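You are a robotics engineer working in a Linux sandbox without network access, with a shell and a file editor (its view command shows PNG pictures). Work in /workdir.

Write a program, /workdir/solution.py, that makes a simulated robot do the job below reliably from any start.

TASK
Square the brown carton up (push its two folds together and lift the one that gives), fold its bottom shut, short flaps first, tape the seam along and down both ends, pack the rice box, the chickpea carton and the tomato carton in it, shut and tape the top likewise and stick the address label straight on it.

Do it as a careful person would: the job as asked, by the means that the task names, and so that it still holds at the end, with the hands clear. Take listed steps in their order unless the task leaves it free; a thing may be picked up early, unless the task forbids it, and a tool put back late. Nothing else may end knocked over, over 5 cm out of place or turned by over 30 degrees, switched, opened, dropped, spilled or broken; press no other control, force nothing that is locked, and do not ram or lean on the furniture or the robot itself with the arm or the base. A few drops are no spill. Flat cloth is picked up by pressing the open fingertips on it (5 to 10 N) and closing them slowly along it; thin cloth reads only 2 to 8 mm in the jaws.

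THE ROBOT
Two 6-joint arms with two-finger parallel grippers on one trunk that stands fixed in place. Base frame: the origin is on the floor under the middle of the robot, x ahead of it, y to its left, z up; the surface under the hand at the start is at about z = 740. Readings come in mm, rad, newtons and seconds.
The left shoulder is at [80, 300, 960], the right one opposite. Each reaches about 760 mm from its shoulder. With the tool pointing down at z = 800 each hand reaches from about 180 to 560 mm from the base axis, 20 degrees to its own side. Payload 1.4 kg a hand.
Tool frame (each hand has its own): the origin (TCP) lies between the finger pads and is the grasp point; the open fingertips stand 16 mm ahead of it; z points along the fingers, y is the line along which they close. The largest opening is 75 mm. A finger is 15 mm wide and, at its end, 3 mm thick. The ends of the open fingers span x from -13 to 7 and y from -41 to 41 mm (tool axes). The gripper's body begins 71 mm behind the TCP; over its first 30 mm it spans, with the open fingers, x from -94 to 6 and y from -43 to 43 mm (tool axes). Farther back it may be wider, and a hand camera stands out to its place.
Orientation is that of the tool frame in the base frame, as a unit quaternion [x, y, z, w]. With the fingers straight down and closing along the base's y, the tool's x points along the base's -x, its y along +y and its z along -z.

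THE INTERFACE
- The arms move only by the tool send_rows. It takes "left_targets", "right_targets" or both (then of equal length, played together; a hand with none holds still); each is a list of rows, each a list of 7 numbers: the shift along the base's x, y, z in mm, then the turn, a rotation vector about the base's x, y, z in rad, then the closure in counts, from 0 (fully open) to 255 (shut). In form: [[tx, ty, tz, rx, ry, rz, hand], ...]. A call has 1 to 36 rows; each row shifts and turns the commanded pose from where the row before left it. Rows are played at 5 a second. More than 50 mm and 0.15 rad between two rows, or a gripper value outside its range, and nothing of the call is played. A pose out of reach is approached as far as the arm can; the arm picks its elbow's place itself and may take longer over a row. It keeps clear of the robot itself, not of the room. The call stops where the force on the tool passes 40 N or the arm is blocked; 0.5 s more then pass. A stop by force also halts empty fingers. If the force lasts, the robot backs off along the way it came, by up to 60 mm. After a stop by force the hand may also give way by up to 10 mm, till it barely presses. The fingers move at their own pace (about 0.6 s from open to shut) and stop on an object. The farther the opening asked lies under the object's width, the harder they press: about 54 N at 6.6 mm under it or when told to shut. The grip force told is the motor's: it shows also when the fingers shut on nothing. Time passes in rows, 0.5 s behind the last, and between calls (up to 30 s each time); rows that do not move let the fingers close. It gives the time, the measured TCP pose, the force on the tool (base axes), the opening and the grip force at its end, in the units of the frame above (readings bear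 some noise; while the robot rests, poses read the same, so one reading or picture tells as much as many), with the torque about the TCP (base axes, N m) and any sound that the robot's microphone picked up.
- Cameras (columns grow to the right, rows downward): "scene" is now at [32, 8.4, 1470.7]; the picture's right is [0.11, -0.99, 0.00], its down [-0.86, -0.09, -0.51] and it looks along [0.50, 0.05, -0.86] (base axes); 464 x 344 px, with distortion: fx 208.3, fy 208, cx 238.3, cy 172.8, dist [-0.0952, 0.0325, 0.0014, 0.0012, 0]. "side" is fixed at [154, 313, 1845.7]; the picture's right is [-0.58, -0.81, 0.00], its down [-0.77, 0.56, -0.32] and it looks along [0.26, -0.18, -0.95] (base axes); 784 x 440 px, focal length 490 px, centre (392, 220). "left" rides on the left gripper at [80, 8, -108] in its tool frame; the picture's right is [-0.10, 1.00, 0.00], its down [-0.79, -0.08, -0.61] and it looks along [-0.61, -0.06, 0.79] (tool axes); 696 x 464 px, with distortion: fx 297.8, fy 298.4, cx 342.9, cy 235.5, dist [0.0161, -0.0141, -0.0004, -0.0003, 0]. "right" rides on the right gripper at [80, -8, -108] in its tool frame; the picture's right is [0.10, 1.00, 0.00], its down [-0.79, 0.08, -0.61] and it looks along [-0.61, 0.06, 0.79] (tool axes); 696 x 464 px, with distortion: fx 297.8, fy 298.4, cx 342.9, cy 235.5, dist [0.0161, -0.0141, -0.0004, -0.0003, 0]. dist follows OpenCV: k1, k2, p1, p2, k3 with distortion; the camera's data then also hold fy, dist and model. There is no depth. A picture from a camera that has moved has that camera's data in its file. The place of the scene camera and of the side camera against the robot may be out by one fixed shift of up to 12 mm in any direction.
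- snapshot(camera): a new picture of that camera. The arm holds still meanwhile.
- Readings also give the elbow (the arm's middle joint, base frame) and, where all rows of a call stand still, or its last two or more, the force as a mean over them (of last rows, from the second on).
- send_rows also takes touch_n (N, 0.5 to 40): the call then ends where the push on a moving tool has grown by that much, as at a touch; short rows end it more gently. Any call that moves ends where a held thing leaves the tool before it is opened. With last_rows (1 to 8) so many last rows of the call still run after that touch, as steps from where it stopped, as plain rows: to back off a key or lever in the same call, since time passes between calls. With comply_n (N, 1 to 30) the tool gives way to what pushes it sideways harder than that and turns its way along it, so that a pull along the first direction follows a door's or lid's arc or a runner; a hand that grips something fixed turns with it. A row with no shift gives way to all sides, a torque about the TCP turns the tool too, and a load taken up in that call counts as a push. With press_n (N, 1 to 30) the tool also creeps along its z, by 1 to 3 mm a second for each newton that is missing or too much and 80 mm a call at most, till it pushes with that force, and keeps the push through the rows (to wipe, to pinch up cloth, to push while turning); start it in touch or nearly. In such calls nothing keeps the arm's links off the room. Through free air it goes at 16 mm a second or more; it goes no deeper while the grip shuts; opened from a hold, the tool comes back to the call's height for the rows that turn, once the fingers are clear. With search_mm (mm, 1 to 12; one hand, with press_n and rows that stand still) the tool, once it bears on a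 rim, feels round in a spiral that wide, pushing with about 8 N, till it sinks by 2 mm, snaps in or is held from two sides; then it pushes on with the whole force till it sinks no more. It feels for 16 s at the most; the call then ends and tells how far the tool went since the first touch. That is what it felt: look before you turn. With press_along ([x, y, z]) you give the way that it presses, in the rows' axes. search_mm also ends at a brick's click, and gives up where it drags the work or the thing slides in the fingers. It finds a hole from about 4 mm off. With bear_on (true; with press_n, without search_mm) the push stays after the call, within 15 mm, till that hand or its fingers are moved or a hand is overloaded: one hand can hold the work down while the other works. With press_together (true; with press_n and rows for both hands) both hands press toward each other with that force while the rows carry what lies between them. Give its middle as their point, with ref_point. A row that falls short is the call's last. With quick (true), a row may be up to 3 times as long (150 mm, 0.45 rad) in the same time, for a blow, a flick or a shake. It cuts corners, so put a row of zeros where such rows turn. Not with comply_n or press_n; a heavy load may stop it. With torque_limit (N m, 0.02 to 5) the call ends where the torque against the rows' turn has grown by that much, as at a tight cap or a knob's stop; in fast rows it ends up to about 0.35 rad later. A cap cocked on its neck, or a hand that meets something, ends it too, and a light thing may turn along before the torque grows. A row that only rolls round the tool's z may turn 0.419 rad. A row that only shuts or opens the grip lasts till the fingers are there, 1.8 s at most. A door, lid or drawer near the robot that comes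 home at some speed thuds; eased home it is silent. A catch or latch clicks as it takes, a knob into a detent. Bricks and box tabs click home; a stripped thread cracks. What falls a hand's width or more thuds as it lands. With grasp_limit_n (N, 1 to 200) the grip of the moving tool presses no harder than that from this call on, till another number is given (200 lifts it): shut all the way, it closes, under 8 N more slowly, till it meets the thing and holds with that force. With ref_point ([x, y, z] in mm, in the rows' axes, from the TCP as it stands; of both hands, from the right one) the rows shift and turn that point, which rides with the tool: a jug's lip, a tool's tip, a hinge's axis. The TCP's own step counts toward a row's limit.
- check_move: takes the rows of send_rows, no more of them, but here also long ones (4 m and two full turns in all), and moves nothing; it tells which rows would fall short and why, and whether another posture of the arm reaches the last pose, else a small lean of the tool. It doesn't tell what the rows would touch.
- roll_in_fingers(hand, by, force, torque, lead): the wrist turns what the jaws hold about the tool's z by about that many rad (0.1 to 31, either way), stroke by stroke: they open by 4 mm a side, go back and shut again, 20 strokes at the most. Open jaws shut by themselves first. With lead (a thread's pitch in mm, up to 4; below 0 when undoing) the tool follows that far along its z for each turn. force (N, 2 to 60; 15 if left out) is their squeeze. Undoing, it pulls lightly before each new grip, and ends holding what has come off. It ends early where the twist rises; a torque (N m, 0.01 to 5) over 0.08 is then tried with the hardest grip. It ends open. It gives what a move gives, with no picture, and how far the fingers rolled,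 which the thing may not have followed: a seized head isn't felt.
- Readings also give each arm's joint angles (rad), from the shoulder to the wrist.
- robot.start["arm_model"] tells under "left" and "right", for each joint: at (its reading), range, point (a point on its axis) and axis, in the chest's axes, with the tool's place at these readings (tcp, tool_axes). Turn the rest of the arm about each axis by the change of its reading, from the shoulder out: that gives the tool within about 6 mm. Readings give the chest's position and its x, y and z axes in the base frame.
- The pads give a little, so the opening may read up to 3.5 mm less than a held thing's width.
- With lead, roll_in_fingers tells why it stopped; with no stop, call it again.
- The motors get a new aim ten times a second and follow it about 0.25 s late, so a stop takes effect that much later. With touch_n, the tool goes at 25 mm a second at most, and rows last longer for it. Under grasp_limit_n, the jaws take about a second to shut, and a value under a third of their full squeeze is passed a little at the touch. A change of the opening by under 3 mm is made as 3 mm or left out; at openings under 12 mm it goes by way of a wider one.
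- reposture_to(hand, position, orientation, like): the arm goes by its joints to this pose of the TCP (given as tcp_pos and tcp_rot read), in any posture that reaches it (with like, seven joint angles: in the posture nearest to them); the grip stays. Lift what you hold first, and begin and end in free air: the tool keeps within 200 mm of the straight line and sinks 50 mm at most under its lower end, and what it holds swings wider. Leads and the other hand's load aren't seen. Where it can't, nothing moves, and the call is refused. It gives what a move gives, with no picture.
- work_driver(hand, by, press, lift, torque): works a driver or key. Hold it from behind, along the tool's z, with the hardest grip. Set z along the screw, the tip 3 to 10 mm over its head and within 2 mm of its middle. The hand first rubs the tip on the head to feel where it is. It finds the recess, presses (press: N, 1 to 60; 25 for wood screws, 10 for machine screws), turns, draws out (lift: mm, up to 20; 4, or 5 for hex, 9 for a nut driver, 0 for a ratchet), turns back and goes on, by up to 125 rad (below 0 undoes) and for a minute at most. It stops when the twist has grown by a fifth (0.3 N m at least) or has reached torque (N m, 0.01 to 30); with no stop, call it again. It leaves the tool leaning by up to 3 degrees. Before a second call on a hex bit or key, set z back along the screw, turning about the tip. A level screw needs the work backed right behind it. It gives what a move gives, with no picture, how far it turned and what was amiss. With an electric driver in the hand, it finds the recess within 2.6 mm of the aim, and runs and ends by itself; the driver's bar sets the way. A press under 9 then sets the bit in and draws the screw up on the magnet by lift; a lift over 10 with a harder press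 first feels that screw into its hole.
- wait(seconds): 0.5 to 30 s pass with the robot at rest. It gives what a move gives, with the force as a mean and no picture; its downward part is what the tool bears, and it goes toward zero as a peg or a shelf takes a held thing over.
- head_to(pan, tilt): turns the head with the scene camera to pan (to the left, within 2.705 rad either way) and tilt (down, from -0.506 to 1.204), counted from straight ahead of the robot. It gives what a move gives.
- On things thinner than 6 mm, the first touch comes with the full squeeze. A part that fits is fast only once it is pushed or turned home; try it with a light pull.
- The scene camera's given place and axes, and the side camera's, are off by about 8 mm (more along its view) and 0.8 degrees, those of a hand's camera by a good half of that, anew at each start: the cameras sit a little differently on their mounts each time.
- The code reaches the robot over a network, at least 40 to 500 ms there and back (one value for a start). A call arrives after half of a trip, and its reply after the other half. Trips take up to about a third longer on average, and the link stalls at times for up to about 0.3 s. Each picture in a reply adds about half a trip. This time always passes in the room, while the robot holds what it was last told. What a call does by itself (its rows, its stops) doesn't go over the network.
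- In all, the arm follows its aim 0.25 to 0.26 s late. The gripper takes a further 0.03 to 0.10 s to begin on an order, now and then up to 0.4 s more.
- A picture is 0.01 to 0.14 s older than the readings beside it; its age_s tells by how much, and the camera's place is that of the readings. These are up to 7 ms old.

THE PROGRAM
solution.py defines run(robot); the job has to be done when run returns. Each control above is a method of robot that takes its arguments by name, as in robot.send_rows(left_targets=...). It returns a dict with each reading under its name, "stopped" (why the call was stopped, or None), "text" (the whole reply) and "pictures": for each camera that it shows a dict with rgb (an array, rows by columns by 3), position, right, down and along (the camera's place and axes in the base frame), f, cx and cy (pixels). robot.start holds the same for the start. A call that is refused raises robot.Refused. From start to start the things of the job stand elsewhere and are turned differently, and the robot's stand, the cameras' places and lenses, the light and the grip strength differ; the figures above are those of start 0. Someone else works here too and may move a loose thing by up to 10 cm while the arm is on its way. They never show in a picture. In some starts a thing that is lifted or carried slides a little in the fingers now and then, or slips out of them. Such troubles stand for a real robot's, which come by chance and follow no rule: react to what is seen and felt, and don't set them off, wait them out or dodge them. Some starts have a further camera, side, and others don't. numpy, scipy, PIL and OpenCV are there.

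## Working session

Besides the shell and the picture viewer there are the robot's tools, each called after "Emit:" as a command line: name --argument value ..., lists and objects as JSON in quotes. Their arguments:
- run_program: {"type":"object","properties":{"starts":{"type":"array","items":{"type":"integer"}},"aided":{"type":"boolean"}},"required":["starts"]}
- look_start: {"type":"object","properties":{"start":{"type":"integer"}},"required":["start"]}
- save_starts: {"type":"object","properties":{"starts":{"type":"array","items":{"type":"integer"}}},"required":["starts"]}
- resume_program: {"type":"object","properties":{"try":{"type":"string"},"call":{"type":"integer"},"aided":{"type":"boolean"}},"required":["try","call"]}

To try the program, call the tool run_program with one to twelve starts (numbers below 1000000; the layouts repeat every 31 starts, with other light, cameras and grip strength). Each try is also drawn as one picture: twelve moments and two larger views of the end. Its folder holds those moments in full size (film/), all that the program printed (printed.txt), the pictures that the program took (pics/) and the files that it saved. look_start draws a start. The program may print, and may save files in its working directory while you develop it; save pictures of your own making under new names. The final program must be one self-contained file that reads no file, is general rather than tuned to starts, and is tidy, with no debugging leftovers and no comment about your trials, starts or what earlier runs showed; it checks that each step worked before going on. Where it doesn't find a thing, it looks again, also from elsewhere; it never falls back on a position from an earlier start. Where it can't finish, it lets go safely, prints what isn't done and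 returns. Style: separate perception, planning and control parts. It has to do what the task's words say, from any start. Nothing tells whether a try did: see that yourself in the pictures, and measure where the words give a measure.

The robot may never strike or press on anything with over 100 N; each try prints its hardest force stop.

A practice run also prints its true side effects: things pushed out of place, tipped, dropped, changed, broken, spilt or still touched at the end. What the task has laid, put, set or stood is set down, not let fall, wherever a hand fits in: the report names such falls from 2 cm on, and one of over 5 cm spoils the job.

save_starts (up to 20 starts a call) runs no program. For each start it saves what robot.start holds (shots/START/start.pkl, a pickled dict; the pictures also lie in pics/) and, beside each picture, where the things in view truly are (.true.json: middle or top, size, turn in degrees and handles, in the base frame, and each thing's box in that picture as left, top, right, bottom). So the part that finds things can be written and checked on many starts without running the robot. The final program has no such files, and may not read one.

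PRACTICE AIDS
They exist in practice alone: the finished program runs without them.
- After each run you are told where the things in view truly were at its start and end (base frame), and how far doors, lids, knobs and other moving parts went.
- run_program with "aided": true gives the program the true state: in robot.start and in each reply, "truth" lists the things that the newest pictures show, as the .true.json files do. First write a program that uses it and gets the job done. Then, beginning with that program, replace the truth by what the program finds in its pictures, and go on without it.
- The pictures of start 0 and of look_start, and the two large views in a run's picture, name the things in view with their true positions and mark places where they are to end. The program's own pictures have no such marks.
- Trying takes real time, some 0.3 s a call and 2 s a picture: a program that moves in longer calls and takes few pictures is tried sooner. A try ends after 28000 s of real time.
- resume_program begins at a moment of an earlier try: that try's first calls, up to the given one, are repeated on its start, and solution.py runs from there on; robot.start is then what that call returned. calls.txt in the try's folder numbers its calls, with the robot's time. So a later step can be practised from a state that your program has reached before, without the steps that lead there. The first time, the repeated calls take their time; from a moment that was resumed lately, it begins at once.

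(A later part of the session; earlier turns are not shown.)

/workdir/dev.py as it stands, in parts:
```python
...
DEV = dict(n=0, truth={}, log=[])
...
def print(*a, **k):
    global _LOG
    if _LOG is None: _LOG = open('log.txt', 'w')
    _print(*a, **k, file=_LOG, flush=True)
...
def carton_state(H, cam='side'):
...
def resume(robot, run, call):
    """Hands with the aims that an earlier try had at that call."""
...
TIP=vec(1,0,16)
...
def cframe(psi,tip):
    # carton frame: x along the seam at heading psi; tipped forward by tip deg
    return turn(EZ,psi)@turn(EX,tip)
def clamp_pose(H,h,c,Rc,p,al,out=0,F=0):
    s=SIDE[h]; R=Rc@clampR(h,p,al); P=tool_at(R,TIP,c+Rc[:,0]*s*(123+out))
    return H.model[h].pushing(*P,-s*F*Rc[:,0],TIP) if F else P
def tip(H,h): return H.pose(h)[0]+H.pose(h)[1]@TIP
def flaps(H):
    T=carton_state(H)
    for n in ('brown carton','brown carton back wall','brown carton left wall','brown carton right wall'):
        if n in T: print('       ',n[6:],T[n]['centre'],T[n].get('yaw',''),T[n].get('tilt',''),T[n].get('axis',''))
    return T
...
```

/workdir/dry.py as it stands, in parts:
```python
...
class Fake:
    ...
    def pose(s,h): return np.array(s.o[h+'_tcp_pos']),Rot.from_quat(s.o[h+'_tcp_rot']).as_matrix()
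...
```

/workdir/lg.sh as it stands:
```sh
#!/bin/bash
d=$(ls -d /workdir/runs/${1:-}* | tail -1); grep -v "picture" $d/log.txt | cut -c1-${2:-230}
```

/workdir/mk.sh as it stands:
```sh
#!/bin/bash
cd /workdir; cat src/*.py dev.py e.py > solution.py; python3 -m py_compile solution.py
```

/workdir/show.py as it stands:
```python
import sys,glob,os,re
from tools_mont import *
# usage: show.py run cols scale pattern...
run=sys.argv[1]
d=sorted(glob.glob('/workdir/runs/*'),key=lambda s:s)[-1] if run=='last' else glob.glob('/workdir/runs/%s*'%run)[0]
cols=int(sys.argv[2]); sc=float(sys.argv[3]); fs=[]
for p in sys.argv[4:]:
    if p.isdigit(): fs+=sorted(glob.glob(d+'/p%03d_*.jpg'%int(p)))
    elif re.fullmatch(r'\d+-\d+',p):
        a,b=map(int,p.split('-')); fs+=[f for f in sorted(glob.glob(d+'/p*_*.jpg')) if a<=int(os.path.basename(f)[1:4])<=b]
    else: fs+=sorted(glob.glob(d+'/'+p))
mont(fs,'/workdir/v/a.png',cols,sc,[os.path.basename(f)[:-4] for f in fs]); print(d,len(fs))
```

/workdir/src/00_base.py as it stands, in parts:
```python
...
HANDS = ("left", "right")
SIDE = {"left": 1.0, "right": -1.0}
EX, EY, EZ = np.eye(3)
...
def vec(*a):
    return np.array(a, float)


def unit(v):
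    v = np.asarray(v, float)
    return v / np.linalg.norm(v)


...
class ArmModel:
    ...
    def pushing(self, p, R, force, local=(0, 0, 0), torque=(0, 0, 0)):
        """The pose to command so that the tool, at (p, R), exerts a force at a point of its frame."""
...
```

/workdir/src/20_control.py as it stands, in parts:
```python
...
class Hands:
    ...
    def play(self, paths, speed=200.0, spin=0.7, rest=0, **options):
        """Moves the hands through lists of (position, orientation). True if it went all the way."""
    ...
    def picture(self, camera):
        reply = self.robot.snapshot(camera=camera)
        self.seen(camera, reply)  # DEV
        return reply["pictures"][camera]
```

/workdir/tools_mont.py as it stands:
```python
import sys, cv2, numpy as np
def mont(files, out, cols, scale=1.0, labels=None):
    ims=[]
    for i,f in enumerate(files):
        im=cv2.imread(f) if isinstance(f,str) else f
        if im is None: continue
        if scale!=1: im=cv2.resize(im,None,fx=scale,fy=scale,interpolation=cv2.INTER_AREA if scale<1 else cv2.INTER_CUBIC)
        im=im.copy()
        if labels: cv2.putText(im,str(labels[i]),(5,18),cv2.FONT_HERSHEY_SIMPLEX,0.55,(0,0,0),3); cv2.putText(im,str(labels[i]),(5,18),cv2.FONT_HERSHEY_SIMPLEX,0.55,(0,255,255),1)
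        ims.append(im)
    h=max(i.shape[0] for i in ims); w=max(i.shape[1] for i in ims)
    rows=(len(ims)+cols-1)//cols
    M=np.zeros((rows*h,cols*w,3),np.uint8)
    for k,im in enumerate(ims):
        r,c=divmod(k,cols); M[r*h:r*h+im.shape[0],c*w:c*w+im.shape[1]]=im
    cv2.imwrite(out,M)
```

Emit:
resume_program --try "015_start11" --call 60 --aided true

```text
start 11: the program ran to its end; ended at 113 s after 20 calls; force stops 1, the hardest at 50 N; side effects: kit carton back is still touched; kit carton left is still touched; picture: runs/019_start11/film.png
truly, at the start (base frame, mm): brown carton middle [470.0, 98.0, 742.0], turned -111.0 degrees; rice box middle [381.0, 443.0, 760.0], turned -113.0 degrees; brown carton inside top [428.0, 114.0, 828.0], turned -111.0 degrees; chickpea carton middle [451.0, 305.0, 761.0], turned -19.0 degrees; tomato carton middle [362.0, -436.0, 759.0], turned -179.0 degrees; address label middle [592.0, 394.0, 815.0], turned -65.0 degrees; brown carton back bottom flap middle [322.0, -28.0, 752.0], turned to 0.0 degrees (shut 90.0, open 0.0); brown carton right bottom flap middle [313.0, -62.0, 745.0], turned to -0.0 degrees (shut 90.0, open 0.0); brown carton back wall middle [410.0, -61.0, 752.0], turned to 178.0 degrees (shut 90.0, open 0.0); brown carton front bottom flap middle [382.0, 131.0, 742.0], turned to 0.0 degrees (shut 90.0, open 0.0); brown carton back top flap middle [498.0, -94.0, 752.0], turned to 0.0 degrees (shut 90.0, open 0.0); brown carton left bottom flap middle [398.0, 163.0, 749.0], turned to 0.0 degrees (shut 90.0, open 0.0); brown carton left wall middle [482.0, 131.0, 749.0], turned to 2.0 degrees (shut 90.0, open 0.0); red tape gun middle [493.0, -269.0, 769.0], turned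 -7.0 degrees; brown carton front top flap middle [557.0, 66.0, 742.0], turned to 0.0 degrees (shut 90.0, open 0.0); brown carton left top flap middle [566.0, 100.0, 749.0], turned to 0.0 degrees (shut 90.0, open 0.0)
truly, at the end (base frame, mm): brown carton middle [479.0, 36.0, 742.0], turned -89.0 degrees; rice box middle [381.0, 443.0, 760.0], turned -113.0 degrees; chickpea carton middle [461.0, 566.0, 761.0], turned 21.0 degrees; tomato carton middle [362.0, -436.0, 759.0], turned -179.0 degrees; address label middle [592.0, 394.0, 815.0], turned -65.0 degrees; brown carton left wall middle [476.0, 163.0, 828.0], turned to 94.1 degrees (shut 90.0, open 0.0); brown carton left bottom flap middle [387.0, 162.0, 828.0], turned to 0.0 degrees (shut 90.0, open 0.0); brown carton back wall middle [478.0, 48.0, 915.0], turned to 86.0 degrees (shut 90.0, open 0.0); brown carton right wall middle [481.0, -80.0, 829.0], turned to 94.1 degrees (shut 90.0, open 0.0); brown carton right bottom flap middle [391.0, -81.0, 828.0], turned to 1.2 degrees (shut 90.0, open 0.0); brown carton left top flap middle [566.0, 165.0, 828.0], turned to 0.0 degrees (shut 90.0, open 0.0); brown carton back bottom flap middle [385.0, 46.0, 915.0], turned to 0.1 degrees (shut 90.0, open 0.0); brown carton back top flap middle [572.0, 49.0, 915.0], turned to 0.0 degrees (shut 90.0, open 0.0); brown carton right top flap middle [571.0, -79.0, 828.0], turned to 0.0 degrees (shut 90.0, open 0.0); brown carton front bottom flap middle [385.0, 34.0, 742.0], turned to 0.7 degrees (shut 90.0, open 0.0); red tape gun middle [541.0, -340.0, 769.0], turned -6.0 degrees
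truly, parts that move: brown carton back bottom flap turns from 90 (shut) to 0 (open) degrees: 0 at the start, 0 to 0.1 on the way, 0.1 at the end; brown carton right bottom flap turns from 90 (shut) to 0 (open) degrees: -0 at the start, -0 to 5.3 on the way, 1.2 at the end; brown carton back wall turns from 90 (shut) to 0 (open) degrees: 178 at the start, 86 to 178 on the way, 86 at the end; brown carton front bottom flap turns from 90 (shut) to 0 (open) degrees: 0 at the start, 0 to 0.7 on the way, 0.7 at the end; brown carton back top flap turns from 90 (shut) to 0 (open) degrees: 0 at the start, 0 to 0 on the way, 0 at the end; brown carton left bottom flap turns from 90 (shut) to 0 (open) degrees: 0 at the start, 0 to 0 on the way, 0 at the end; brown carton left wall turns from 90 (shut) to 0 (open) degrees: 2 at the start, 2 to 94.1 on the way, 94.1 at the end; brown carton front top flap turns from 90 (shut) to 0 (open) degrees: 0 at the start, 0 to 1.6 on the way, 1.6 at the end
```

```bash
cd /workdir; ./lg.sh
```

```text
 61 t 79.5 | r [390 -122 958] e[3.5 -4.5 -2.8] r[-1 0 0] F[1 0 0] o0.0 
carry {'left': (0.3, -10, 130, 35), 'right': (np.float64(0.01), -5, 130, 30)}
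 62 t 83.3 | l [517 265 873] e[3.4 4.2 13. ] r[-1 -1 1] F[-3 6 15] o74.1 | r [408 -72 873] e[1.8 -1.6 -2.2] r[-1 0 0] F[1 -1 0] o74.7 
 63 t 84.7 | l [521 269 893] e[0. 0. 0.] r[0 0 0] F[-3 -2 4] o74.7 | r [410 -74 844] e[0. 0. 0.] r[0 0 0] F[0 0 -1] o74.7 stopped in row 3 (left hand): FORCE 50 N
 64 t 87.9 | l [499 220 837] e[0.4 3.4 0.7] r[0 -2 0] F[-6 7 11] o75.0 | r [417 -28 840] e[3.3 -5.1 -8.3] r[-1 1 -2] F[-1 -8 1] o74.7 
     bbf=0 btf=0 bw=92 fbf=0 lbf=0 ltf=0 lw=87 rbf=0 rtf=0 rw=87 | inside [431 106 828] y-102 t | 
        carton [475.0, 98.0, 742.0] -102.0 0 
        carton back wall [473.0, 90.0, 915.0]   [-0.98, 0.2, 0.0]
        carton left wall [499.0, 213.0, 829.0]   [-0.98, 0.2, 0.0]
        carton right wall [450.0, -26.0, 829.0]   [-0.98, 0.2, 0.0]
[501.1 208.7 832.9] [430.3 -21.3 827.4]
 66 t 91.1 | l [467 130 878] e[1.2  4.8 -14.1] r[2 0 0] F[1 6 0] o75.0 | r [469 -132 876] e[4.7 -4.7 -2.5] r[-1 1 -2] F[-1 -4 1] o74.7 
     bbf=0 btf=0 bw=95 fbf=0 ftf=0 lbf=0 ltf=0 lw=84 rbf=0 rtf=0 rw=84 | 
        carton [496.0, 16.0, 742.0] -84.0 0 
        carton back wall [498.0, -1.0, 915.0]   [-0.99, -0.1, 0.0]
        carton left wall [485.0, 128.0, 828.0]   [-0.99, -0.1, 0.0]
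        carton right wall [509.0, -114.0, 829.0]   [-0.99, -0.1, 0.0]
 68 t 93.8 | l [467 130 836] e[1.6  3.6 -13.1] r[2 0 1] F[-1 6 1] o75.0 | r [469 -132 834] e[4.4 -4.9 -3.6] r[-1 1 -2] F[0 -6 -1] o74.7 
 69 t 96.2 | l [474 177 873] e[0.  -0.5 -12.2] r[2 0 -1] F[0 0 0] o75.0 | r [475 -177 873] e[1.4 -0.6 0.1] r[0 0 0] F[0 0 0] o74.7 
     bbf=0 btf=0 bw=94 fbf=0 lbf=0 ltf=0 lw=85 rbf=0 rtf=0 rw=85 | 
        carton [495.0, 9.0, 742.0] -85.0 0 
        carton back wall [497.0, -5.0, 915.0]   [-1.0, -0.09, 0.0]
        carton left wall [485.0, 124.0, 829.0]   [-1.0, -0.09, 0.0]
        carton right wall [507.0, -119.0, 828.0]   [-1.0, -0.09, 0.0]
carry {'left': (0.3, 0, 110, 25), 'right': (0.3, 0, 110, 25)}
 71 t 98.5 | l [474 178 870] e[0.8  0.4 -11.6] r[2 0 0] F[-2 -1 0] o75.0 | r [474 -178 870] e[0.5 0.3 1.1] r[0 0 0] F[0 -1 2] o74.7 
 72 t100.1 | l [474 148 830] e[-0.8  2.3 -11.4] r[2 0 0] F[0 0 1] o75.0 | r [474 -148 830] e[-2.1 -1.1 0.1] r[0 0 0] F[0 0 1] o74.7 
 73 t101.8 | l [469 133 831] e[0.1  3.5 -12.9] r[2 0 1] F[-1 4 0] o74.9 | r [469 -133 831] e[2.3 -2.5 0.2] r[0 0 -1] F[0 -5 -1] o74.9 
     bbf=0 btf=0 bw=92 fbf=0 ftf=0 lbf=0 ltf=0 lw=87 rbf=0 rtf=0 rw=87 | 
        carton [496.0, 9.0, 742.0] -85.0 0 
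        carton back wall [497.0, 1.0, 915.0]   [-1.0, -0.09, 0.0]
        carton left wall [485.0, 126.0, 829.0]   [-1.0, -0.09, 0.0]
        carton right wall [508.0, -116.0, 829.0]   [-1.0, -0.09, 0.0]
[474.7 121.7 815.9] [ 476.9 -120.6  829.5]
 75 t107.2 | l [442 134 925] e[4.5 -2.3 4.5] r[-4 -2 -1] F[-2 1 7] o74.9 | r [442 -134 925] e[1.4 -0.4 2.7] r[0 -1 0] F[-2 -2 1] o74.7 
     bbf=0 btf=0 bw=98 fbf=0 ftf=1 lbf=0 ltf=0 lw=81 rbf=1 rtf=0 rw=81 | 
        carton [473.0, 26.0, 742.0] -87.0 0 
        carton back wall [474.0, 2.0, 914.0]   [-1.0, -0.05, 0.0]
        carton left wall [467.0, 135.0, 828.0]   [-1.0, -0.05, 0.0]
        carton right wall [480.0, -108.0, 828.0]   [-1.0, -0.05, 0.0]
 77 t109.8 | l [442 134 883] e[12.4 -3.4 35.3] r[-12 -7  2] F[-4 -1 21] o74.3 | r [442 -134 883] e[0.3 -1.6 10.2] r[2 1 -1] F[-1 -4 6] o75.0 
 78 t112.2 | l [442 178 922] e[10.4 -2.3 8.2] r[-6 -4 1] F[2 0 7] o75.0 | r [442 -178 922] e[0.1 0.1 -1.9] r[0 0 0] F[0 0 -1] o74.7 
     bbf=0 btf=0 bw=86 fbf=0 lbf=0 ltf=0 lw=94 rbf=1 rtf=0 rw=94 | 
        carton [479.0, 36.0, 742.0] -89.0 0 
        carton back wall [478.0, 48.0, 915.0]   [-1.0, -0.02, 0.0]
        carton left wall [476.0, 163.0, 828.0]   [-1.0, -0.02, 0.0]
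        carton right wall [481.0, -80.0, 829.0]   [-1.0, -0.02, 0.0]
```

```bash
cd /workdir
cat > e.py <<'E'
def run(robot):
    H=resume(robot,'019',72)
    H.aim['left']=H.pose('left')
    c=vec(496,8,828); ps=95
    def at(c,psi,tp,out=0,F=0): return {h:clamp_pose(H,h,c,cframe(psi,tp),110,30,out,F) for h in HANDS}
    def run_(seq,**k): H.play({h:[s[h] for s in seq] for h in HANDS},**k)
    run_([at(c,ps,0,12)],speed=60,rest=1)
    for F in (6,10,14):
        run_([at(c,ps,0,0,F)],speed=40,rest=2); print(F,tip(H,'left'),tip(H,'right'),H.read['left_ft_torque'],H.read['right_ft_torque'])
        if F==10: H.picture('left'); H.picture('right')
        run_([at(c+EZ*15,ps,0,0,F)],speed=40,rest=1); T=carton_state(H); print(T['brown carton']['centre'],T['brown carton']['tilt'])
        if F<14: run_([at(c,ps,0,0,F)],speed=40)
    c1=vec(440,0,876)
    way=[(c+(c1-c)*k+EZ*(40+40*np.sin(np.pi*k)),ps+(90-ps)*k,90*k) for k in np.linspace(0,1,7)]
    run_([at(*w,0,14) for w in way[:4]],speed=100,spin=0.5); flaps(H); H.picture('scene')
    run_([at(*w,0,14) for w in way[4:]],speed=100,spin=0.5); flaps(H); H.picture('scene')
E
./mk.sh; OBS="gun:541,-340,-6 chick:461,566,21" python3 dry.py 11 019 72
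```

```text
calls 20 t 115.19999999999997
```

Emit:
resume_program --try "019_start11" --call 72 --aided true

```text
start 11: the program ran to its end; ended at 123 s after 20 calls; force stops 1, the hardest at 50 N; side effects: kit carton back is still touched; picture: runs/020_start11/film.png
truly, at the start (base frame, mm): brown carton middle [470.0, 98.0, 742.0], turned -111.0 degrees; rice box middle [381.0, 443.0, 760.0], turned -113.0 degrees; brown carton inside top [428.0, 114.0, 828.0], turned -111.0 degrees; chickpea carton middle [451.0, 305.0, 761.0], turned -19.0 degrees; tomato carton middle [362.0, -436.0, 759.0], turned -179.0 degrees; address label middle [592.0, 394.0, 815.0], turned -65.0 degrees; brown carton back bottom flap middle [322.0, -28.0, 752.0], turned to 0.0 degrees (shut 90.0, open 0.0); brown carton right bottom flap middle [313.0, -62.0, 745.0], turned to -0.0 degrees (shut 90.0, open 0.0); brown carton back wall middle [410.0, -61.0, 752.0], turned to 178.0 degrees (shut 90.0, open 0.0); brown carton front bottom flap middle [382.0, 131.0, 742.0], turned to 0.0 degrees (shut 90.0, open 0.0); brown carton back top flap middle [498.0, -94.0, 752.0], turned to 0.0 degrees (shut 90.0, open 0.0); brown carton left bottom flap middle [398.0, 163.0, 749.0], turned to 0.0 degrees (shut 90.0, open 0.0); brown carton left wall middle [482.0, 131.0, 749.0], turned to 2.0 degrees (shut 90.0, open 0.0); red tape gun middle [493.0, -269.0, 769.0], turned -7.0 degrees; brown carton front top flap middle [557.0, 66.0, 742.0], turned to 0.0 degrees (shut 90.0, open 0.0); brown carton left top flap middle [566.0, 100.0, 749.0], turned to 0.0 degrees (shut 90.0, open 0.0)
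truly, at the end (base frame, mm): brown carton middle [434.0, -20.0, 742.0], turned -86.0 degrees; rice box middle [381.0, 443.0, 760.0], turned -113.0 degrees; chickpea carton middle [461.0, 566.0, 761.0], turned 21.0 degrees; tomato carton middle [362.0, -436.0, 759.0], turned -179.0 degrees; address label middle [592.0, 394.0, 815.0], turned -65.0 degrees; brown carton back wall middle [435.0, -30.0, 915.0], turned to 93.5 degrees (shut 90.0, open 0.0); brown carton left wall middle [426.0, 96.0, 829.0], turned to 86.5 degrees (shut 90.0, open 0.0); brown carton right wall middle [444.0, -147.0, 828.0], turned to 86.5 degrees (shut 90.0, open 0.0); brown carton left top flap middle [515.0, 103.0, 829.0], turned to -0.0 degrees (shut 90.0, open 0.0); brown carton back top flap middle [529.0, -23.0, 915.0], turned to 0.1 degrees (shut 90.0, open 0.0); brown carton right top flap middle [533.0, -140.0, 828.0], turned to 0.0 degrees (shut 90.0, open 0.0); brown carton back bottom flap middle [341.0, -37.0, 915.0], turned to 0.1 degrees (shut 90.0, open 0.0); brown carton left bottom flap middle [336.0, 89.0, 829.0], turned to 0.0 degrees (shut 90.0, open 0.0); brown carton right bottom flap middle [354.0, -154.0, 828.0], turned to -0.0 degrees (shut 90.0, open 0.0); brown carton front top flap middle [528.0, -13.0, 742.0], turned to 0.8 degrees (shut 90.0, open 0.0); brown carton front bottom flap middle [341.0, -27.0, 742.0], turned to 0.8 degrees (shut 90.0, open 0.0)
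truly, parts that move: brown carton back bottom flap turns from 90 (shut) to 0 (open) degrees: 0 at the start, 0 to 0.1 on the way, 0.1 at the end; brown carton right bottom flap turns from 90 (shut) to 0 (open) degrees: -0 at the start, -0 to -0 on the way, -0 at the end; brown carton back wall turns from 90 (shut) to 0 (open) degrees: 178 at the start, 73.6 to 178 on the way, 93.5 at the end; brown carton front bottom flap turns from 90 (shut) to 0 (open) degrees: 0 at the start, 0 to 0.9 on the way, 0.8 at the end; brown carton back top flap turns from 90 (shut) to 0 (open) degrees: 0 at the start, 0 to 0.1 on the way, 0.1 at the end; brown carton left bottom flap turns from 90 (shut) to 0 (open) degrees: 0 at the start, 0 to 0 on the way, 0 at the end; brown carton left wall turns from 90 (shut) to 0 (open) degrees: 2 at the start, 2 to 106.4 on the way, 86.5 at the end; brown carton front top flap turns from 90 (shut) to 0 (open) degrees: 0 at the start, 0 to 0.8 on the way, 0.8 at the end
```

```bash
cd /workdir; ./lg.sh; python3 show.py last 4 0.6 '*left.jpg' '*right.jpg' '*scene.jpg'
```

```text
 73 t101.7 | l [476 156 830] e[-1.7 -1.3 -1.4] r[0 0 0] F[0 0 -1] o75.0 | r [502 -141 830] e[-0.2 0.5 -0.3] r[0 0 0] F[0 1 0] o74.7 
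 74 t103.5 | l [473 140 832] e[1.6 1.6 -1.3] r[0 0 0] F[0 4 1] o74.9 | r [496 -125 832] e[2.5 -3.5 -0.7] r[0 0 -1] F[0 -4 0] o74.7 
6 [481.9 127.5 828.2] [ 503.7 -113.6  828.6] [0.17, 0.07, -0.06] [-0.06, 0.01, -0.01]
 75 t105.0 | l [473 140 847] e[2.3 1.1 -3.6] r[0 0 1] F[0 4 -2] o75.0 | r [496 -125 847] e[1.9 -3.7 -1.5] r[-1 0 -1] F[1 -4 -2] o74.7 
     bbf=0 btf=0 bw=89 fbf=0 ftf=0 lbf=0 ltf=0 lw=90 rbf=0 rtf=0 rw=90 | 
[494.0, 7.0, 754.0] 1
 77 t106.6 | l [473 140 832] e[3.2 1.3 -1. ] r[0 0 1] F[-2 6 0] o75.0 | r [496 -125 832] e[2.7 -3.5 -0.6] r[-1 0 -1] F[0 -6 1] o74.7 
 78 t108.0 | l [470 137 833] e[6.1 3.3 -1.6] r[1 0 2] F[-2 8 0] o75.0 | r [492 -122 833] e[6.8 -5.1 -1.5] r[-1 0 -2] F[1 -8 0] o74.7 
10 [483.3 126.4 828.9] [ 504.5 -112.5  828.6] [0.15, -0.02, -0.04] [-0.1, 0.0, 0.04]
 81 t110.3 | l [470 137 848] e[5.8 2.7 -3.1] r[1 0 2] F[-1 8 -1] o75.0 | r [492 -122 848] e[7.5 -5.5 -3.6] r[-1 0 -3] F[1 -9 -1] o74.7 
     bbf=0 btf=0 bw=89 fbf=0 lbf=0 ltf=0 lw=90 rbf=0 rtf=0 rw=90 | 
[496.0, 7.0, 755.0] 0
 83 t111.9 | l [470 137 833] e[4.8 2.3 -1.6] r[1 0 2] F[-2 8 -1] o75.0 | r [492 -122 833] e[7.6 -6. -1.5] r[-1 0 -2] F[1 -9 1] o74.7 
 84 t113.3 | l [466 134 834] e[6.4 4.3 -2.4] r[1 0 2] F[0 11 0] o75.0 | r [489 -120 833] e[11.2 -8.3 -2.2] r[-1 0 -3] F[1 -11  0] o74.7 
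14 [480.4 124.6 829.1] [ 505.3 -112.9  828.8] [0.16, -0.01, -0.05] [-0.05, -0.02, 0.01]
 85 t114.7 | l [466 134 849] e[4.6 3.6 -3.4] r[1 0 2] F[-1 12 -2] o75.0 | r [489 -120 848] e[11.1 -7.9 -2.2] r[-1 0 -3] F[2 -12 -1] o74.7 
     bbf=0 btf=0 bw=90 fbf=0 lbf=0 ltf=0 lw=89 rbf=0 rtf=0 rw=89 | 
[494.0, 7.0, 756.0] 0
 87 t118.2 | l [452 132 947] e[2. -0.3 -3.5] r[1 0 1] F[0 4 -1] o75.0 | r [464 -124 947] e[0.6 -2.8 -3.1] r[-1 0 0] F[0 -4 0] o74.7 
     bbf=0 btf=0 bw=73 fbf=0 lbf=0 ltf=0 lw=106 rbf=0 rtf=0 rw=106 | inside [393 -38 845] y-86 t | 
        carton [437.0, -22.0, 759.0] -86.0 8 
        carton back wall [435.0, 0.0, 932.0]   [-1.0, -0.07, 0.0]
        carton left wall [428.0, 109.0, 863.0]   [-1.0, -0.07, 0.0]
        carton right wall [444.0, -132.0, 828.0]   [-1.0, -0.07, 0.0]
 90 t121.7 | l [443 129 931] e[0.4 -3.1 0.3] r[0 0 0] F[2 0 -1] o75.0 | r [443 -129 931] e[7.2 1.5 14.7] r[4 -4 -1] F[1 -1 7] o74.9 
     bbf=0 btf=0 bw=93 fbf=0 ftf=0 lbf=0 ltf=0 lw=86 rbf=0 rtf=0 rw=86 | 
        carton [434.0, -20.0, 742.0] -86.0 0 
        carton back wall [435.0, -30.0, 915.0]   [-1.0, -0.07, 0.0]
        carton left wall [426.0, 96.0, 829.0]   [-1.0, -0.07, 0.0]
        carton right wall [444.0, -147.0, 828.0]   [-1.0, -0.07, 0.0]
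/workdir/runs/020_start11 4
```

View /workdir/v/a.png

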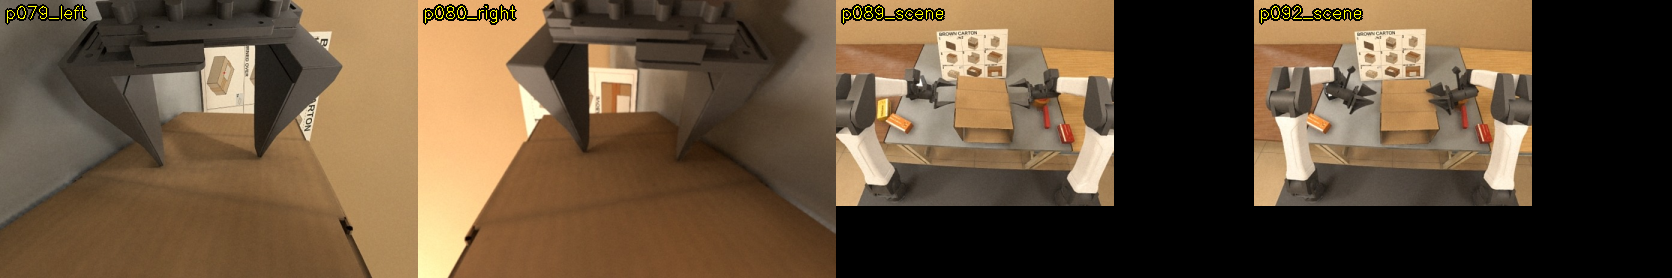

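```bash
cd /workdir; cat > e.py <<'E'
def run(robot):
    H=resume(robot,'020',85)
    c=vec(496,8,828); ps=95
    def at(c,psi,tp,out=0,F=0): return {h:clamp_pose(H,h,c,cframe(psi,tp),110,30,out,F) for h in HANDS}
    def run_(seq,**k): H.play({h:[s[h] for s in seq] for h in HANDS},**k)
    c1=vec(440,0,876)
    way=[(c+(c1-c)*k+EZ*(40+40*np.sin(np.pi*k)),ps+(90-ps)*k,90*k) for k in np.linspace(0,1,7)]
    for w in way:
        run_([at(*w,0,14)],speed=40,spin=0.2); T=carton_state(H); t=T.get('brown carton',{}); print('     want',w[0],w[2],'tips',tip(H,'left'),tip(H,'right'),t.get('centre'),t.get('tilt'))
    H.picture('scene')
E
./mk.sh
```

```text
(no output)
```

Emit:
resume_program --try "020_start11" --call 85 --aided true

```text
start 11: the program ran to its end; ended at 133 s after 15 calls; force stops 0; side effects: kit carton back is still touched; picture: runs/021_start11/film.png
truly, at the start (base frame, mm): brown carton middle [470.0, 98.0, 742.0], turned -111.0 degrees; rice box middle [381.0, 443.0, 760.0], turned -113.0 degrees; brown carton inside top [428.0, 114.0, 828.0], turned -111.0 degrees; chickpea carton middle [451.0, 305.0, 761.0], turned -19.0 degrees; tomato carton middle [362.0, -436.0, 759.0], turned -179.0 degrees; address label middle [592.0, 394.0, 815.0], turned -65.0 degrees; brown carton back bottom flap middle [322.0, -28.0, 752.0], turned to 0.0 degrees (shut 90.0, open 0.0); brown carton right bottom flap middle [313.0, -62.0, 745.0], turned to -0.0 degrees (shut 90.0, open 0.0); brown carton back wall middle [410.0, -61.0, 752.0], turned to 178.0 degrees (shut 90.0, open 0.0); brown carton front bottom flap middle [382.0, 131.0, 742.0], turned to 0.0 degrees (shut 90.0, open 0.0); brown carton back top flap middle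 [498.0, -94.0, 752.0], turned to 0.0 degrees (shut 90.0, open 0.0); brown carton left bottom flap middle [398.0, 163.0, 749.0], turned to 0.0 degrees (shut 90.0, open 0.0); brown carton left wall middle [482.0, 131.0, 749.0], turned to 2.0 degrees (shut 90.0, open 0.0); red tape gun middle [493.0, -269.0, 769.0], turned -7.0 degrees; brown carton front top flap middle [557.0, 66.0, 742.0], turned to 0.0 degrees (shut 90.0, open 0.0); brown carton left top flap middle [566.0, 100.0, 749.0], turned to 0.0 degrees (shut 90.0, open 0.0)
truly, at the end (base frame, mm): brown carton middle [464.0, -13.0, 742.0], turned -90.0 degrees; rice box middle [381.0, 443.0, 760.0], turned -113.0 degrees; chickpea carton middle [461.0, 566.0, 761.0], turned 21.0 degrees; tomato carton middle [362.0, -436.0, 759.0], turned -179.0 degrees; address label middle [592.0, 394.0, 815.0], turned -65.0 degrees; brown carton left wall middle [464.0, 103.0, 829.0], turned to 86.1 degrees (shut 90.0, open 0.0); brown carton back wall middle [465.0, -25.0, 915.0], turned to 93.9 degrees (shut 90.0, open 0.0); brown carton right wall middle [465.0, -141.0, 828.0], turned to 86.1 degrees (shut 90.0, open 0.0); brown carton left bottom flap middle [374.0, 102.0, 829.0], turned to 0.0 degrees (shut 90.0, open 0.0); brown carton back bottom flap middle [371.0, -25.0, 915.0], turned to 0.1 degrees (shut 90.0, open 0.0); brown carton right bottom flap middle [376.0, -141.0, 828.0], turned to -0.0 degrees (shut 90.0, open 0.0); brown carton back top flap middle [558.0, -24.0, 915.0], turned to 0.1 degrees (shut 90.0, open 0.0); brown carton left top flap middle [554.0, 104.0, 829.0], turned to 0.0 degrees (shut 90.0, open 0.0); brown carton right top flap middle [555.0, -140.0, 828.0], turned to -0.0 degrees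 (shut 90.0, open 0.0); brown carton front bottom flap middle [371.0, -14.0, 742.0], turned to 0.2 degrees (shut 90.0, open 0.0); brown carton front top flap middle [558.0, -12.0, 742.0], turned to 0.8 degrees (shut 90.0, open 0.0)
truly, parts that move: brown carton back bottom flap turns from 90 (shut) to 0 (open) degrees: 0 at the start, 0 to 0.1 on the way, 0.1 at the end; brown carton right bottom flap turns from 90 (shut) to 0 (open) degrees: -0 at the start, -0 to -0 on the way, -0 at the end; brown carton back wall turns from 90 (shut) to 0 (open) degrees: 178 at the start, 69.1 to 178 on the way, 93.9 at the end; brown carton front bottom flap turns from 90 (shut) to 0 (open) degrees: 0 at the start, 0 to 0.2 on the way, 0.2 at the end; brown carton back top flap turns from 90 (shut) to 0 (open) degrees: 0 at the start, 0 to 0.1 on the way, 0.1 at the end; brown carton left bottom flap turns from 90 (shut) to 0 (open) degrees: 0 at the start, 0 to 0 on the way, 0 at the end; brown carton left wall turns from 90 (shut) to 0 (open) degrees: 2 at the start, 2 to 111 on the way, 86.1 at the end; brown carton front top flap turns from 90 (shut) to 0 (open) degrees: 0 at the start, 0 to 0.8 on the way, 0.8 at the end
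```

```bash
cd /workdir; ./lg.sh
```

```text
 86 t116.3 | l [466 134 874] e[5.9 3.7 -3.8] r[1 1 2] F[-2 11 -1] o75.0 | r [489 -120 873] e[10.6 -8.4 -2.6] r[-1 0 -4] F[3 -11 -2] o74.7 
     bbf=0 btf=0 bw=90 fbf=0 lbf=0 ltf=0 lw=90 rbf=0 rtf=0 rw=90 | 
     want [496.   8. 868.] 0.0 tips [479.8 124.  867.5] [ 504.8 -113.   868.3] [494.0, 7.0, 780.0] 1
 88 t119.2 | l [461 134 906] e[4.6 3.3 -6. ] r[1 0 2] F[-3 11 0] o75.0 | r [480 -121 905] e[10.2 -8.6 -5.4] r[-2 -1 -3] F[2 -11 -1] o74.7 
     bbf=0 btf=0 bw=90 fbf=0 lbf=0 ltf=0 lw=89 rbf=0 rtf=0 rw=89 | inside [443   2 907] y-85 t | 
     want [486.7   6.7 896. ] 15.0 tips [472.  122.8 895.5] [ 494.7 -114.9  895.8] [463.0, 3.0, 811.0] 15
 90 t121.8 | l [456 133 931] e[0.7 -0.8 -3.5] r[0 0 1] F[0 3 -1] o75.0 | r [472 -123 931] e[0.8 -1.9 -0.9] r[-1 0 0] F[1 -2 0] o74.7 
     bbf=0 btf=0 bw=69 fbf=0 lbf=0 ltf=0 lw=111 rbf=0 rtf=0 rw=111 | 
     want [477.3   5.3 918.6] 30.0 tips [461.8 117.6 922.7] [ 475.4 -109.5  925.2] [473.0, -3.0, 777.0] 17
 92 t124.4 | l [452 132 947] e[0.9 -0.8 -3.4] r[1 0 1] F[1 4 0] o75.0 | r [464 -124 947] e[0.4 -2. -1.1] r[-1 -1 0] F[1 -3 -1] o74.7 
     bbf=0 btf=0 bw=74 fbf=0 lbf=0 ltf=0 lw=105 rbf=0 rtf=0 rw=105 | 
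     want [468.   4. 932.] 45.0 tips [456.6 116.8 937.4] [ 466.3 -111.2  939.7] [467.0, -15.0, 764.0] 11
 94 t127.1 | l [449 131 951] e[0.5 -2.6 -0.2] r[0 0 0] F[1 0 1] o75.0 | r [457 -126 951] e[-0.4 -0.2 1.9] r[0 0 0] F[-1 0 0] o74.7 
     bbf=0 btf=0 bw=94 fbf=0 ftf=0 lbf=0 ltf=0 lw=85 rbf=0 rtf=0 rw=85 | 
     want [458.7   2.7 934.6] 60.0 tips [451.1 113.9 944.2] [ 456.9 -111.   946.3] [465.0, -13.0, 742.0] 0
 96 t129.7 | l [446 130 944] e[0.1 -1.9 -0.3] r[0 0 0] F[-2 -1 0] o75.0 | r [450 -127 944] e[0.2 0.8 1.1] r[0 0 0] F[-2 0 0] o74.7 
     bbf=0 btf=0 bw=94 fbf=0 lbf=0 ltf=0 lw=85 rbf=0 rtf=0 rw=85 | 
     want [449.3   1.3 928. ] 75.0 tips [445.6 113.5 937.7] [ 449.1 -111.7  939. ] [465.0, -13.0, 742.0] 0
 98 t132.4 | l [443 129 931] e[-1. -2.3 -2.1] r[0 0 0] F[1 0 -1] o75.0 | r [443 -129 931] e[6.2 2.8 14.4] r[4 -3 0] F[0 1 8] o74.7 
     bbf=0 btf=0 bw=93 fbf=0 ftf=0 lbf=0 ltf=0 lw=86 rbf=0 rtf=0 rw=86 | 
     want [440.   0. 916.] 90.0 tips [439.5 111.9 923.2] [ 447.1 -111.   940.6] [465.0, -13.0, 742.0] 0
```

```bash
cd /workdir; cat > e.py <<'E'
def run(robot):
    H=resume(robot,'021',88)
    c=vec(496,8,828); ps=95
    def at(c,psi,tp,out=0,F=0): return {h:clamp_pose(H,h,c,cframe(psi,tp),110,30,out,F) for h in HANDS}
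    def run_(seq,**k): H.play({h:[s[h] for s in seq] for h in HANDS},**k)
    c1=vec(440,0,876)
    H.picture('left'); H.picture('right')
    for k in np.linspace(1/6,2/6,6)[1:]:
        w=(c+(c1-c)*k+EZ*(40+40*np.sin(np.pi*k)),ps+(90-ps)*k,90*k)
        run_([at(*w,0,14)],speed=40,spin=0.2); H.picture('side'); T=DEV['last_truth']
        print('     ',round(w[2]),'tips',tip(H,'left'),tip(H,'right'),[(n[13],T[n]['centre'],T[n].get('now')) for n in ('brown carton left wall','brown carton right wall') if n in T],H.read['left_ft_torque'],H.read['right_ft_torque'])
        H.picture('left'); H.picture('right')
E
./mk.sh
```

```text
(no output)
```

Emit:
resume_program --try "021_start11" --call 88 --aided true

```text
start 11: the program ran to its end; ended at 133 s after 22 calls; force stops 0; side effects: kit carton right is still touched; kit carton left is still touched; picture: runs/022_start11/film.png
truly, at the start (base frame, mm): brown carton middle [470.0, 98.0, 742.0], turned -111.0 degrees; rice box middle [381.0, 443.0, 760.0], turned -113.0 degrees; brown carton inside top [428.0, 114.0, 828.0], turned -111.0 degrees; chickpea carton middle [451.0, 305.0, 761.0], turned -19.0 degrees; tomato carton middle [362.0, -436.0, 759.0], turned -179.0 degrees; address label middle [592.0, 394.0, 815.0], turned -65.0 degrees; brown carton back bottom flap middle [322.0, -28.0, 752.0], turned to 0.0 degrees (shut 90.0, open 0.0); brown carton right bottom flap middle [313.0, -62.0, 745.0], turned to -0.0 degrees (shut 90.0, open 0.0); brown carton back wall middle [410.0, -61.0, 752.0], turned to 178.0 degrees (shut 90.0, open 0.0); brown carton front bottom flap middle [382.0, 131.0, 742.0], turned to 0.0 degrees (shut 90.0, open 0.0); brown carton back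 top flap middle [498.0, -94.0, 752.0], turned to 0.0 degrees (shut 90.0, open 0.0); brown carton left bottom flap middle [398.0, 163.0, 749.0], turned to 0.0 degrees (shut 90.0, open 0.0); brown carton left wall middle [482.0, 131.0, 749.0], turned to 2.0 degrees (shut 90.0, open 0.0); red tape gun middle [493.0, -269.0, 769.0], turned -7.0 degrees; brown carton front top flap middle [557.0, 66.0, 742.0], turned to 0.0 degrees (shut 90.0, open 0.0); brown carton left top flap middle [566.0, 100.0, 749.0], turned to 0.0 degrees (shut 90.0, open 0.0)
truly, at the end (base frame, mm): brown carton middle [471.0, -3.0, 779.0], turned -89.0 degrees; rice box middle [381.0, 443.0, 760.0], turned -113.0 degrees; chickpea carton middle [461.0, 566.0, 761.0], turned 21.0 degrees; tomato carton middle [362.0, -436.0, 759.0], turned -179.0 degrees; address label middle [592.0, 394.0, 815.0], turned -65.0 degrees; brown carton left wall middle [469.0, 118.0, 903.0], turned to 112.0 degrees (shut 90.0, open 0.0); brown carton left bottom flap middle [379.0, 117.0, 903.0], turned to 0.0 degrees (shut 90.0, open 0.0); brown carton right wall middle [472.0, -114.0, 828.0], turned to 112.0 degrees (shut 90.0, open 0.0); brown carton left top flap middle [559.0, 119.0, 903.0], turned to 0.0 degrees (shut 90.0, open 0.0); brown carton right top flap middle [562.0, -113.0, 828.0], turned to -0.0 degrees (shut 90.0, open 0.0); brown carton back wall middle [471.0, 7.0, 952.0], turned to 68.0 degrees (shut 90.0, open 0.0); brown carton right bottom flap middle [382.0, -115.0, 828.0], turned to -0.0 degrees (shut 90.0, open 0.0); brown carton back bottom flap middle [377.0, 6.0, 952.0], turned to 0.0 degrees (shut 90.0, open 0.0); brown carton back top flap middle [565.0, 8.0, 952.0], turned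 to 0.0 degrees (shut 90.0, open 0.0); brown carton front bottom flap middle [377.0, -4.0, 779.0], turned to 0.4 degrees (shut 90.0, open 0.0); red tape gun middle [541.0, -340.0, 769.0], turned -6.0 degrees
truly, parts that move: brown carton back bottom flap turns from 90 (shut) to 0 (open) degrees: 0 at the start, 0 to 0 on the way, 0 at the end; brown carton right bottom flap turns from 90 (shut) to 0 (open) degrees: -0 at the start, -0 to -0 on the way, -0 at the end; brown carton back wall turns from 90 (shut) to 0 (open) degrees: 178 at the start, 67.4 to 178 on the way, 68 at the end; brown carton front bottom flap turns from 90 (shut) to 0 (open) degrees: 0 at the start, 0 to 0.4 on the way, 0.4 at the end; brown carton back top flap turns from 90 (shut) to 0 (open) degrees: 0 at the start, 0 to 0 on the way, 0 at the end; brown carton left bottom flap turns from 90 (shut) to 0 (open) degrees: 0 at the start, 0 to 0 on the way, 0 at the end; brown carton left wall turns from 90 (shut) to 0 (open) degrees: 2 at the start, 2 to 112.6 on the way, 112 at the end; brown carton front top flap turns from 90 (shut) to 0 (open) degrees: 0 at the start, 0 to 0 on the way, 0 at the end
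```

```bash
cd /workdir; ./lg.sh; python3 show.py last 6 0.4 '*left.jpg' '*right.jpg'
```

```text
 91 t121.2 | l [460 133 911] e[5.4 1.6 -2.5] r[1 -1 1] F[0 8 0] o75.0 | r [478 -121 911] e[8.4 -6.8 -5.8] r[-2 -1 -2] F[1 -7 -1] o74.7 
      18 tips [471.5 120.8 904.8] [ 490.7 -113.4  901. ] [('l', [474.0, 124.0, 903.0], 102.3), ('r', [479.0, -115.0, 856.0], 102.3)] [-0.06, -0.18, 0.1] [-0.13, 0.01, 0.0]
 95 t123.8 | l [459 133 917] e[1.3 -0.7 -4.8] r[0 0 1] F[-1 1 -1] o75.0 | r [476 -122 917] e[2.1 -2.4 -1.8] r[0 0 0] F[-1 -1 1] o74.7 
      21 tips [465.9 118.2 907.7] [ 482.1 -109.1  910.6] [('l', [462.0, 119.0, 913.0], 110.0), ('r', [474.0, -109.0, 829.0], 110.0)] [0.05, -0.03, -0.05] [-0.13, -0.02, 0.02]
 99 t126.3 | l [458 133 922] e[1.4 -1.8 -3.8] r[1 0 1] F[1 2 0] o75.0 | r [475 -122 922] e[0.5 -1. -0.1] r[0 0 0] F[-2 -2 1] o74.7 
      24 tips [464.8 117.  913.6] [ 478.6 -108.   917.2] [('l', [471.0, 118.0, 906.0], 112.6), ('r', [472.0, -113.0, 828.0], 112.6)] [0.04, -0.05, 0.03] [-0.08, 0.0, 0.05]
103 t128.8 | l [457 133 927] e[1.2 -0.7 -3.2] r[1 0 1] F[0 2 -2] o75.0 | r [473 -122 927] e[-0.2 -0.8 -0.6] r[0 -1 0] F[0 -1 -1] o74.7 
      27 tips [463.5 117.9 918.8] [ 476.2 -108.   921.4] [('l', [470.0, 118.0, 904.0], 112.2), ('r', [472.0, -113.0, 828.0], 112.2)] [0.07, -0.02, -0.02] [-0.01, -0.03, 0.04]
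107 t131.3 | l [456 133 931] e[0.9 -0.7 -2.1] r[1 0 1] F[0 1 -2] o75.0 | r [472 -123 931] e[-0.6 -0.5 -0.4] r[0 0 0] F[1 -1 0] o74.7 
      30 tips [462.  117.8 924.1] [ 474.  -108.   925.8] [('l', [469.0, 118.0, 903.0], 112.0), ('r', [472.0, -114.0, 828.0], 112.0)] [0.04, -0.02, -0.02] [0.0, 0.03, 0.08]
/workdir/runs/022_start11 12
```

View /workdir/v/a.png

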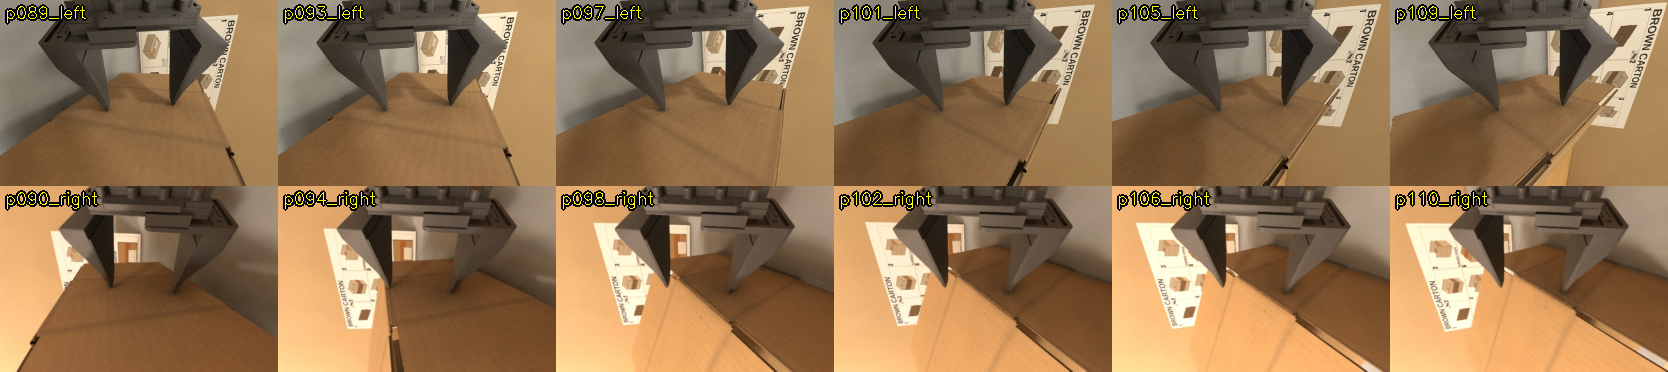

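```bash
cd /workdir; cat > e.py <<'E'
def run(robot):
    H=resume(robot,'020',85)
    c=vec(496,8,843); ps=95; a=cframe(ps,0)[:,0]
    for d in (10,20,30,40,55,70,85):
        s=np.sqrt(240**2-d*d); f=unit(a*s+EZ*d)*14; P={}
        for h,off in (('left',EZ*d-a*(240-s)),('right',0*EZ)):
            p,R=clamp_pose(H,h,c+off,cframe(ps,0),110,30); P[h]=[H.model[h].pushing(p,R,-SIDE[h]*f,TIP)]
        H.play(P,speed=30,spin=0.2); H.picture('side'); T=DEV['last_truth']
        print('     ',d,'tips',tip(H,'left'),tip(H,'right'),[(n[13],T[n]['centre'],T[n].get('now')) for n in ('brown carton left wall','brown carton right wall') if n in T])
E
./mk.sh
```

```text
(no output)
```

Emit:
resume_program --try "020_start11" --call 85 --aided true

```text
start 11: the program ran to its end; ended at 127 s after 14 calls; force stops 0; side effects: kit carton right is still touched; kit carton left is still touched; picture: runs/023_start11/film.png
truly, at the start (base frame, mm): brown carton middle [470.0, 98.0, 742.0], turned -111.0 degrees; rice box middle [381.0, 443.0, 760.0], turned -113.0 degrees; brown carton inside top [428.0, 114.0, 828.0], turned -111.0 degrees; chickpea carton middle [451.0, 305.0, 761.0], turned -19.0 degrees; tomato carton middle [362.0, -436.0, 759.0], turned -179.0 degrees; address label middle [592.0, 394.0, 815.0], turned -65.0 degrees; brown carton back bottom flap middle [322.0, -28.0, 752.0], turned to 0.0 degrees (shut 90.0, open 0.0); brown carton right bottom flap middle [313.0, -62.0, 745.0], turned to -0.0 degrees (shut 90.0, open 0.0); brown carton back wall middle [410.0, -61.0, 752.0], turned to 178.0 degrees (shut 90.0, open 0.0); brown carton front bottom flap middle [382.0, 131.0, 742.0], turned to 0.0 degrees (shut 90.0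, open 0.0); brown carton back top flap middle [498.0, -94.0, 752.0], turned to 0.0 degrees (shut 90.0, open 0.0); brown carton left bottom flap middle [398.0, 163.0, 749.0], turned to 0.0 degrees (shut 90.0, open 0.0); brown carton left wall middle [482.0, 131.0, 749.0], turned to 2.0 degrees (shut 90.0, open 0.0); red tape gun middle [493.0, -269.0, 769.0], turned -7.0 degrees; brown carton front top flap middle [557.0, 66.0, 742.0], turned to 0.0 degrees (shut 90.0, open 0.0); brown carton left top flap middle [566.0, 100.0, 749.0], turned to 0.0 degrees (shut 90.0, open 0.0)
truly, at the end (base frame, mm): brown carton middle [494.0, 2.0, 797.0], turned -83.0 degrees; rice box middle [381.0, 443.0, 760.0], turned -113.0 degrees; chickpea carton middle [461.0, 566.0, 761.0], turned 21.0 degrees; tomato carton middle [362.0, -436.0, 759.0], turned -179.0 degrees; address label middle [592.0, 394.0, 815.0], turned -65.0 degrees; brown carton right wall middle [509.0, -114.0, 846.0], turned to 107.8 degrees (shut 90.0, open 0.0); brown carton left wall middle [481.0, 115.0, 923.0], turned to 107.8 degrees (shut 90.0, open 0.0); brown carton left bottom flap middle [392.0, 104.0, 924.0], turned to 0.0 degrees (shut 90.0, open 0.0); brown carton right bottom flap middle [420.0, -125.0, 846.0], turned to -0.0 degrees (shut 90.0, open 0.0); brown carton right top flap middle [599.0, -103.0, 844.0], turned to -0.0 degrees (shut 90.0, open 0.0); brown carton left top flap middle [571.0, 126.0, 922.0], turned to 0.0 degrees (shut 90.0, open 0.0); brown carton back wall middle [497.0, -1.0, 971.0], turned to 72.2 degrees (shut 90.0, open 0.0); brown carton back bottom flap middle [404.0, -13.0, 972.0], turned to 0.0 degrees (shut 90.0, open 0.0); brown carton front bottom flap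 middle [401.0, -10.0, 799.0], turned to 0.1 degrees (shut 90.0, open 0.0); brown carton back top flap middle [590.0, 10.0, 970.0], turned to 0.0 degrees (shut 90.0, open 0.0); red tape gun middle [541.0, -340.0, 769.0], turned -6.0 degrees
truly, parts that move: brown carton back bottom flap turns from 90 (shut) to 0 (open) degrees: 0 at the start, 0 to 0 on the way, 0 at the end; brown carton right bottom flap turns from 90 (shut) to 0 (open) degrees: -0 at the start, -0 to -0 on the way, -0 at the end; brown carton back wall turns from 90 (shut) to 0 (open) degrees: 178 at the start, 72.2 to 178 on the way, 72.2 at the end; brown carton front bottom flap turns from 90 (shut) to 0 (open) degrees: 0 at the start, 0 to 0.1 on the way, 0.1 at the end; brown carton back top flap turns from 90 (shut) to 0 (open) degrees: 0 at the start, 0 to 0 on the way, 0 at the end; brown carton left bottom flap turns from 90 (shut) to 0 (open) degrees: 0 at the start, 0 to 0 on the way, 0 at the end; brown carton left wall turns from 90 (shut) to 0 (open) degrees: 2 at the start, 2 to 107.8 on the way, 107.8 at the end; brown carton front top flap turns from 90 (shut) to 0 (open) degrees: 0 at the start, 0 to 0 on the way, 0 at the end
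```

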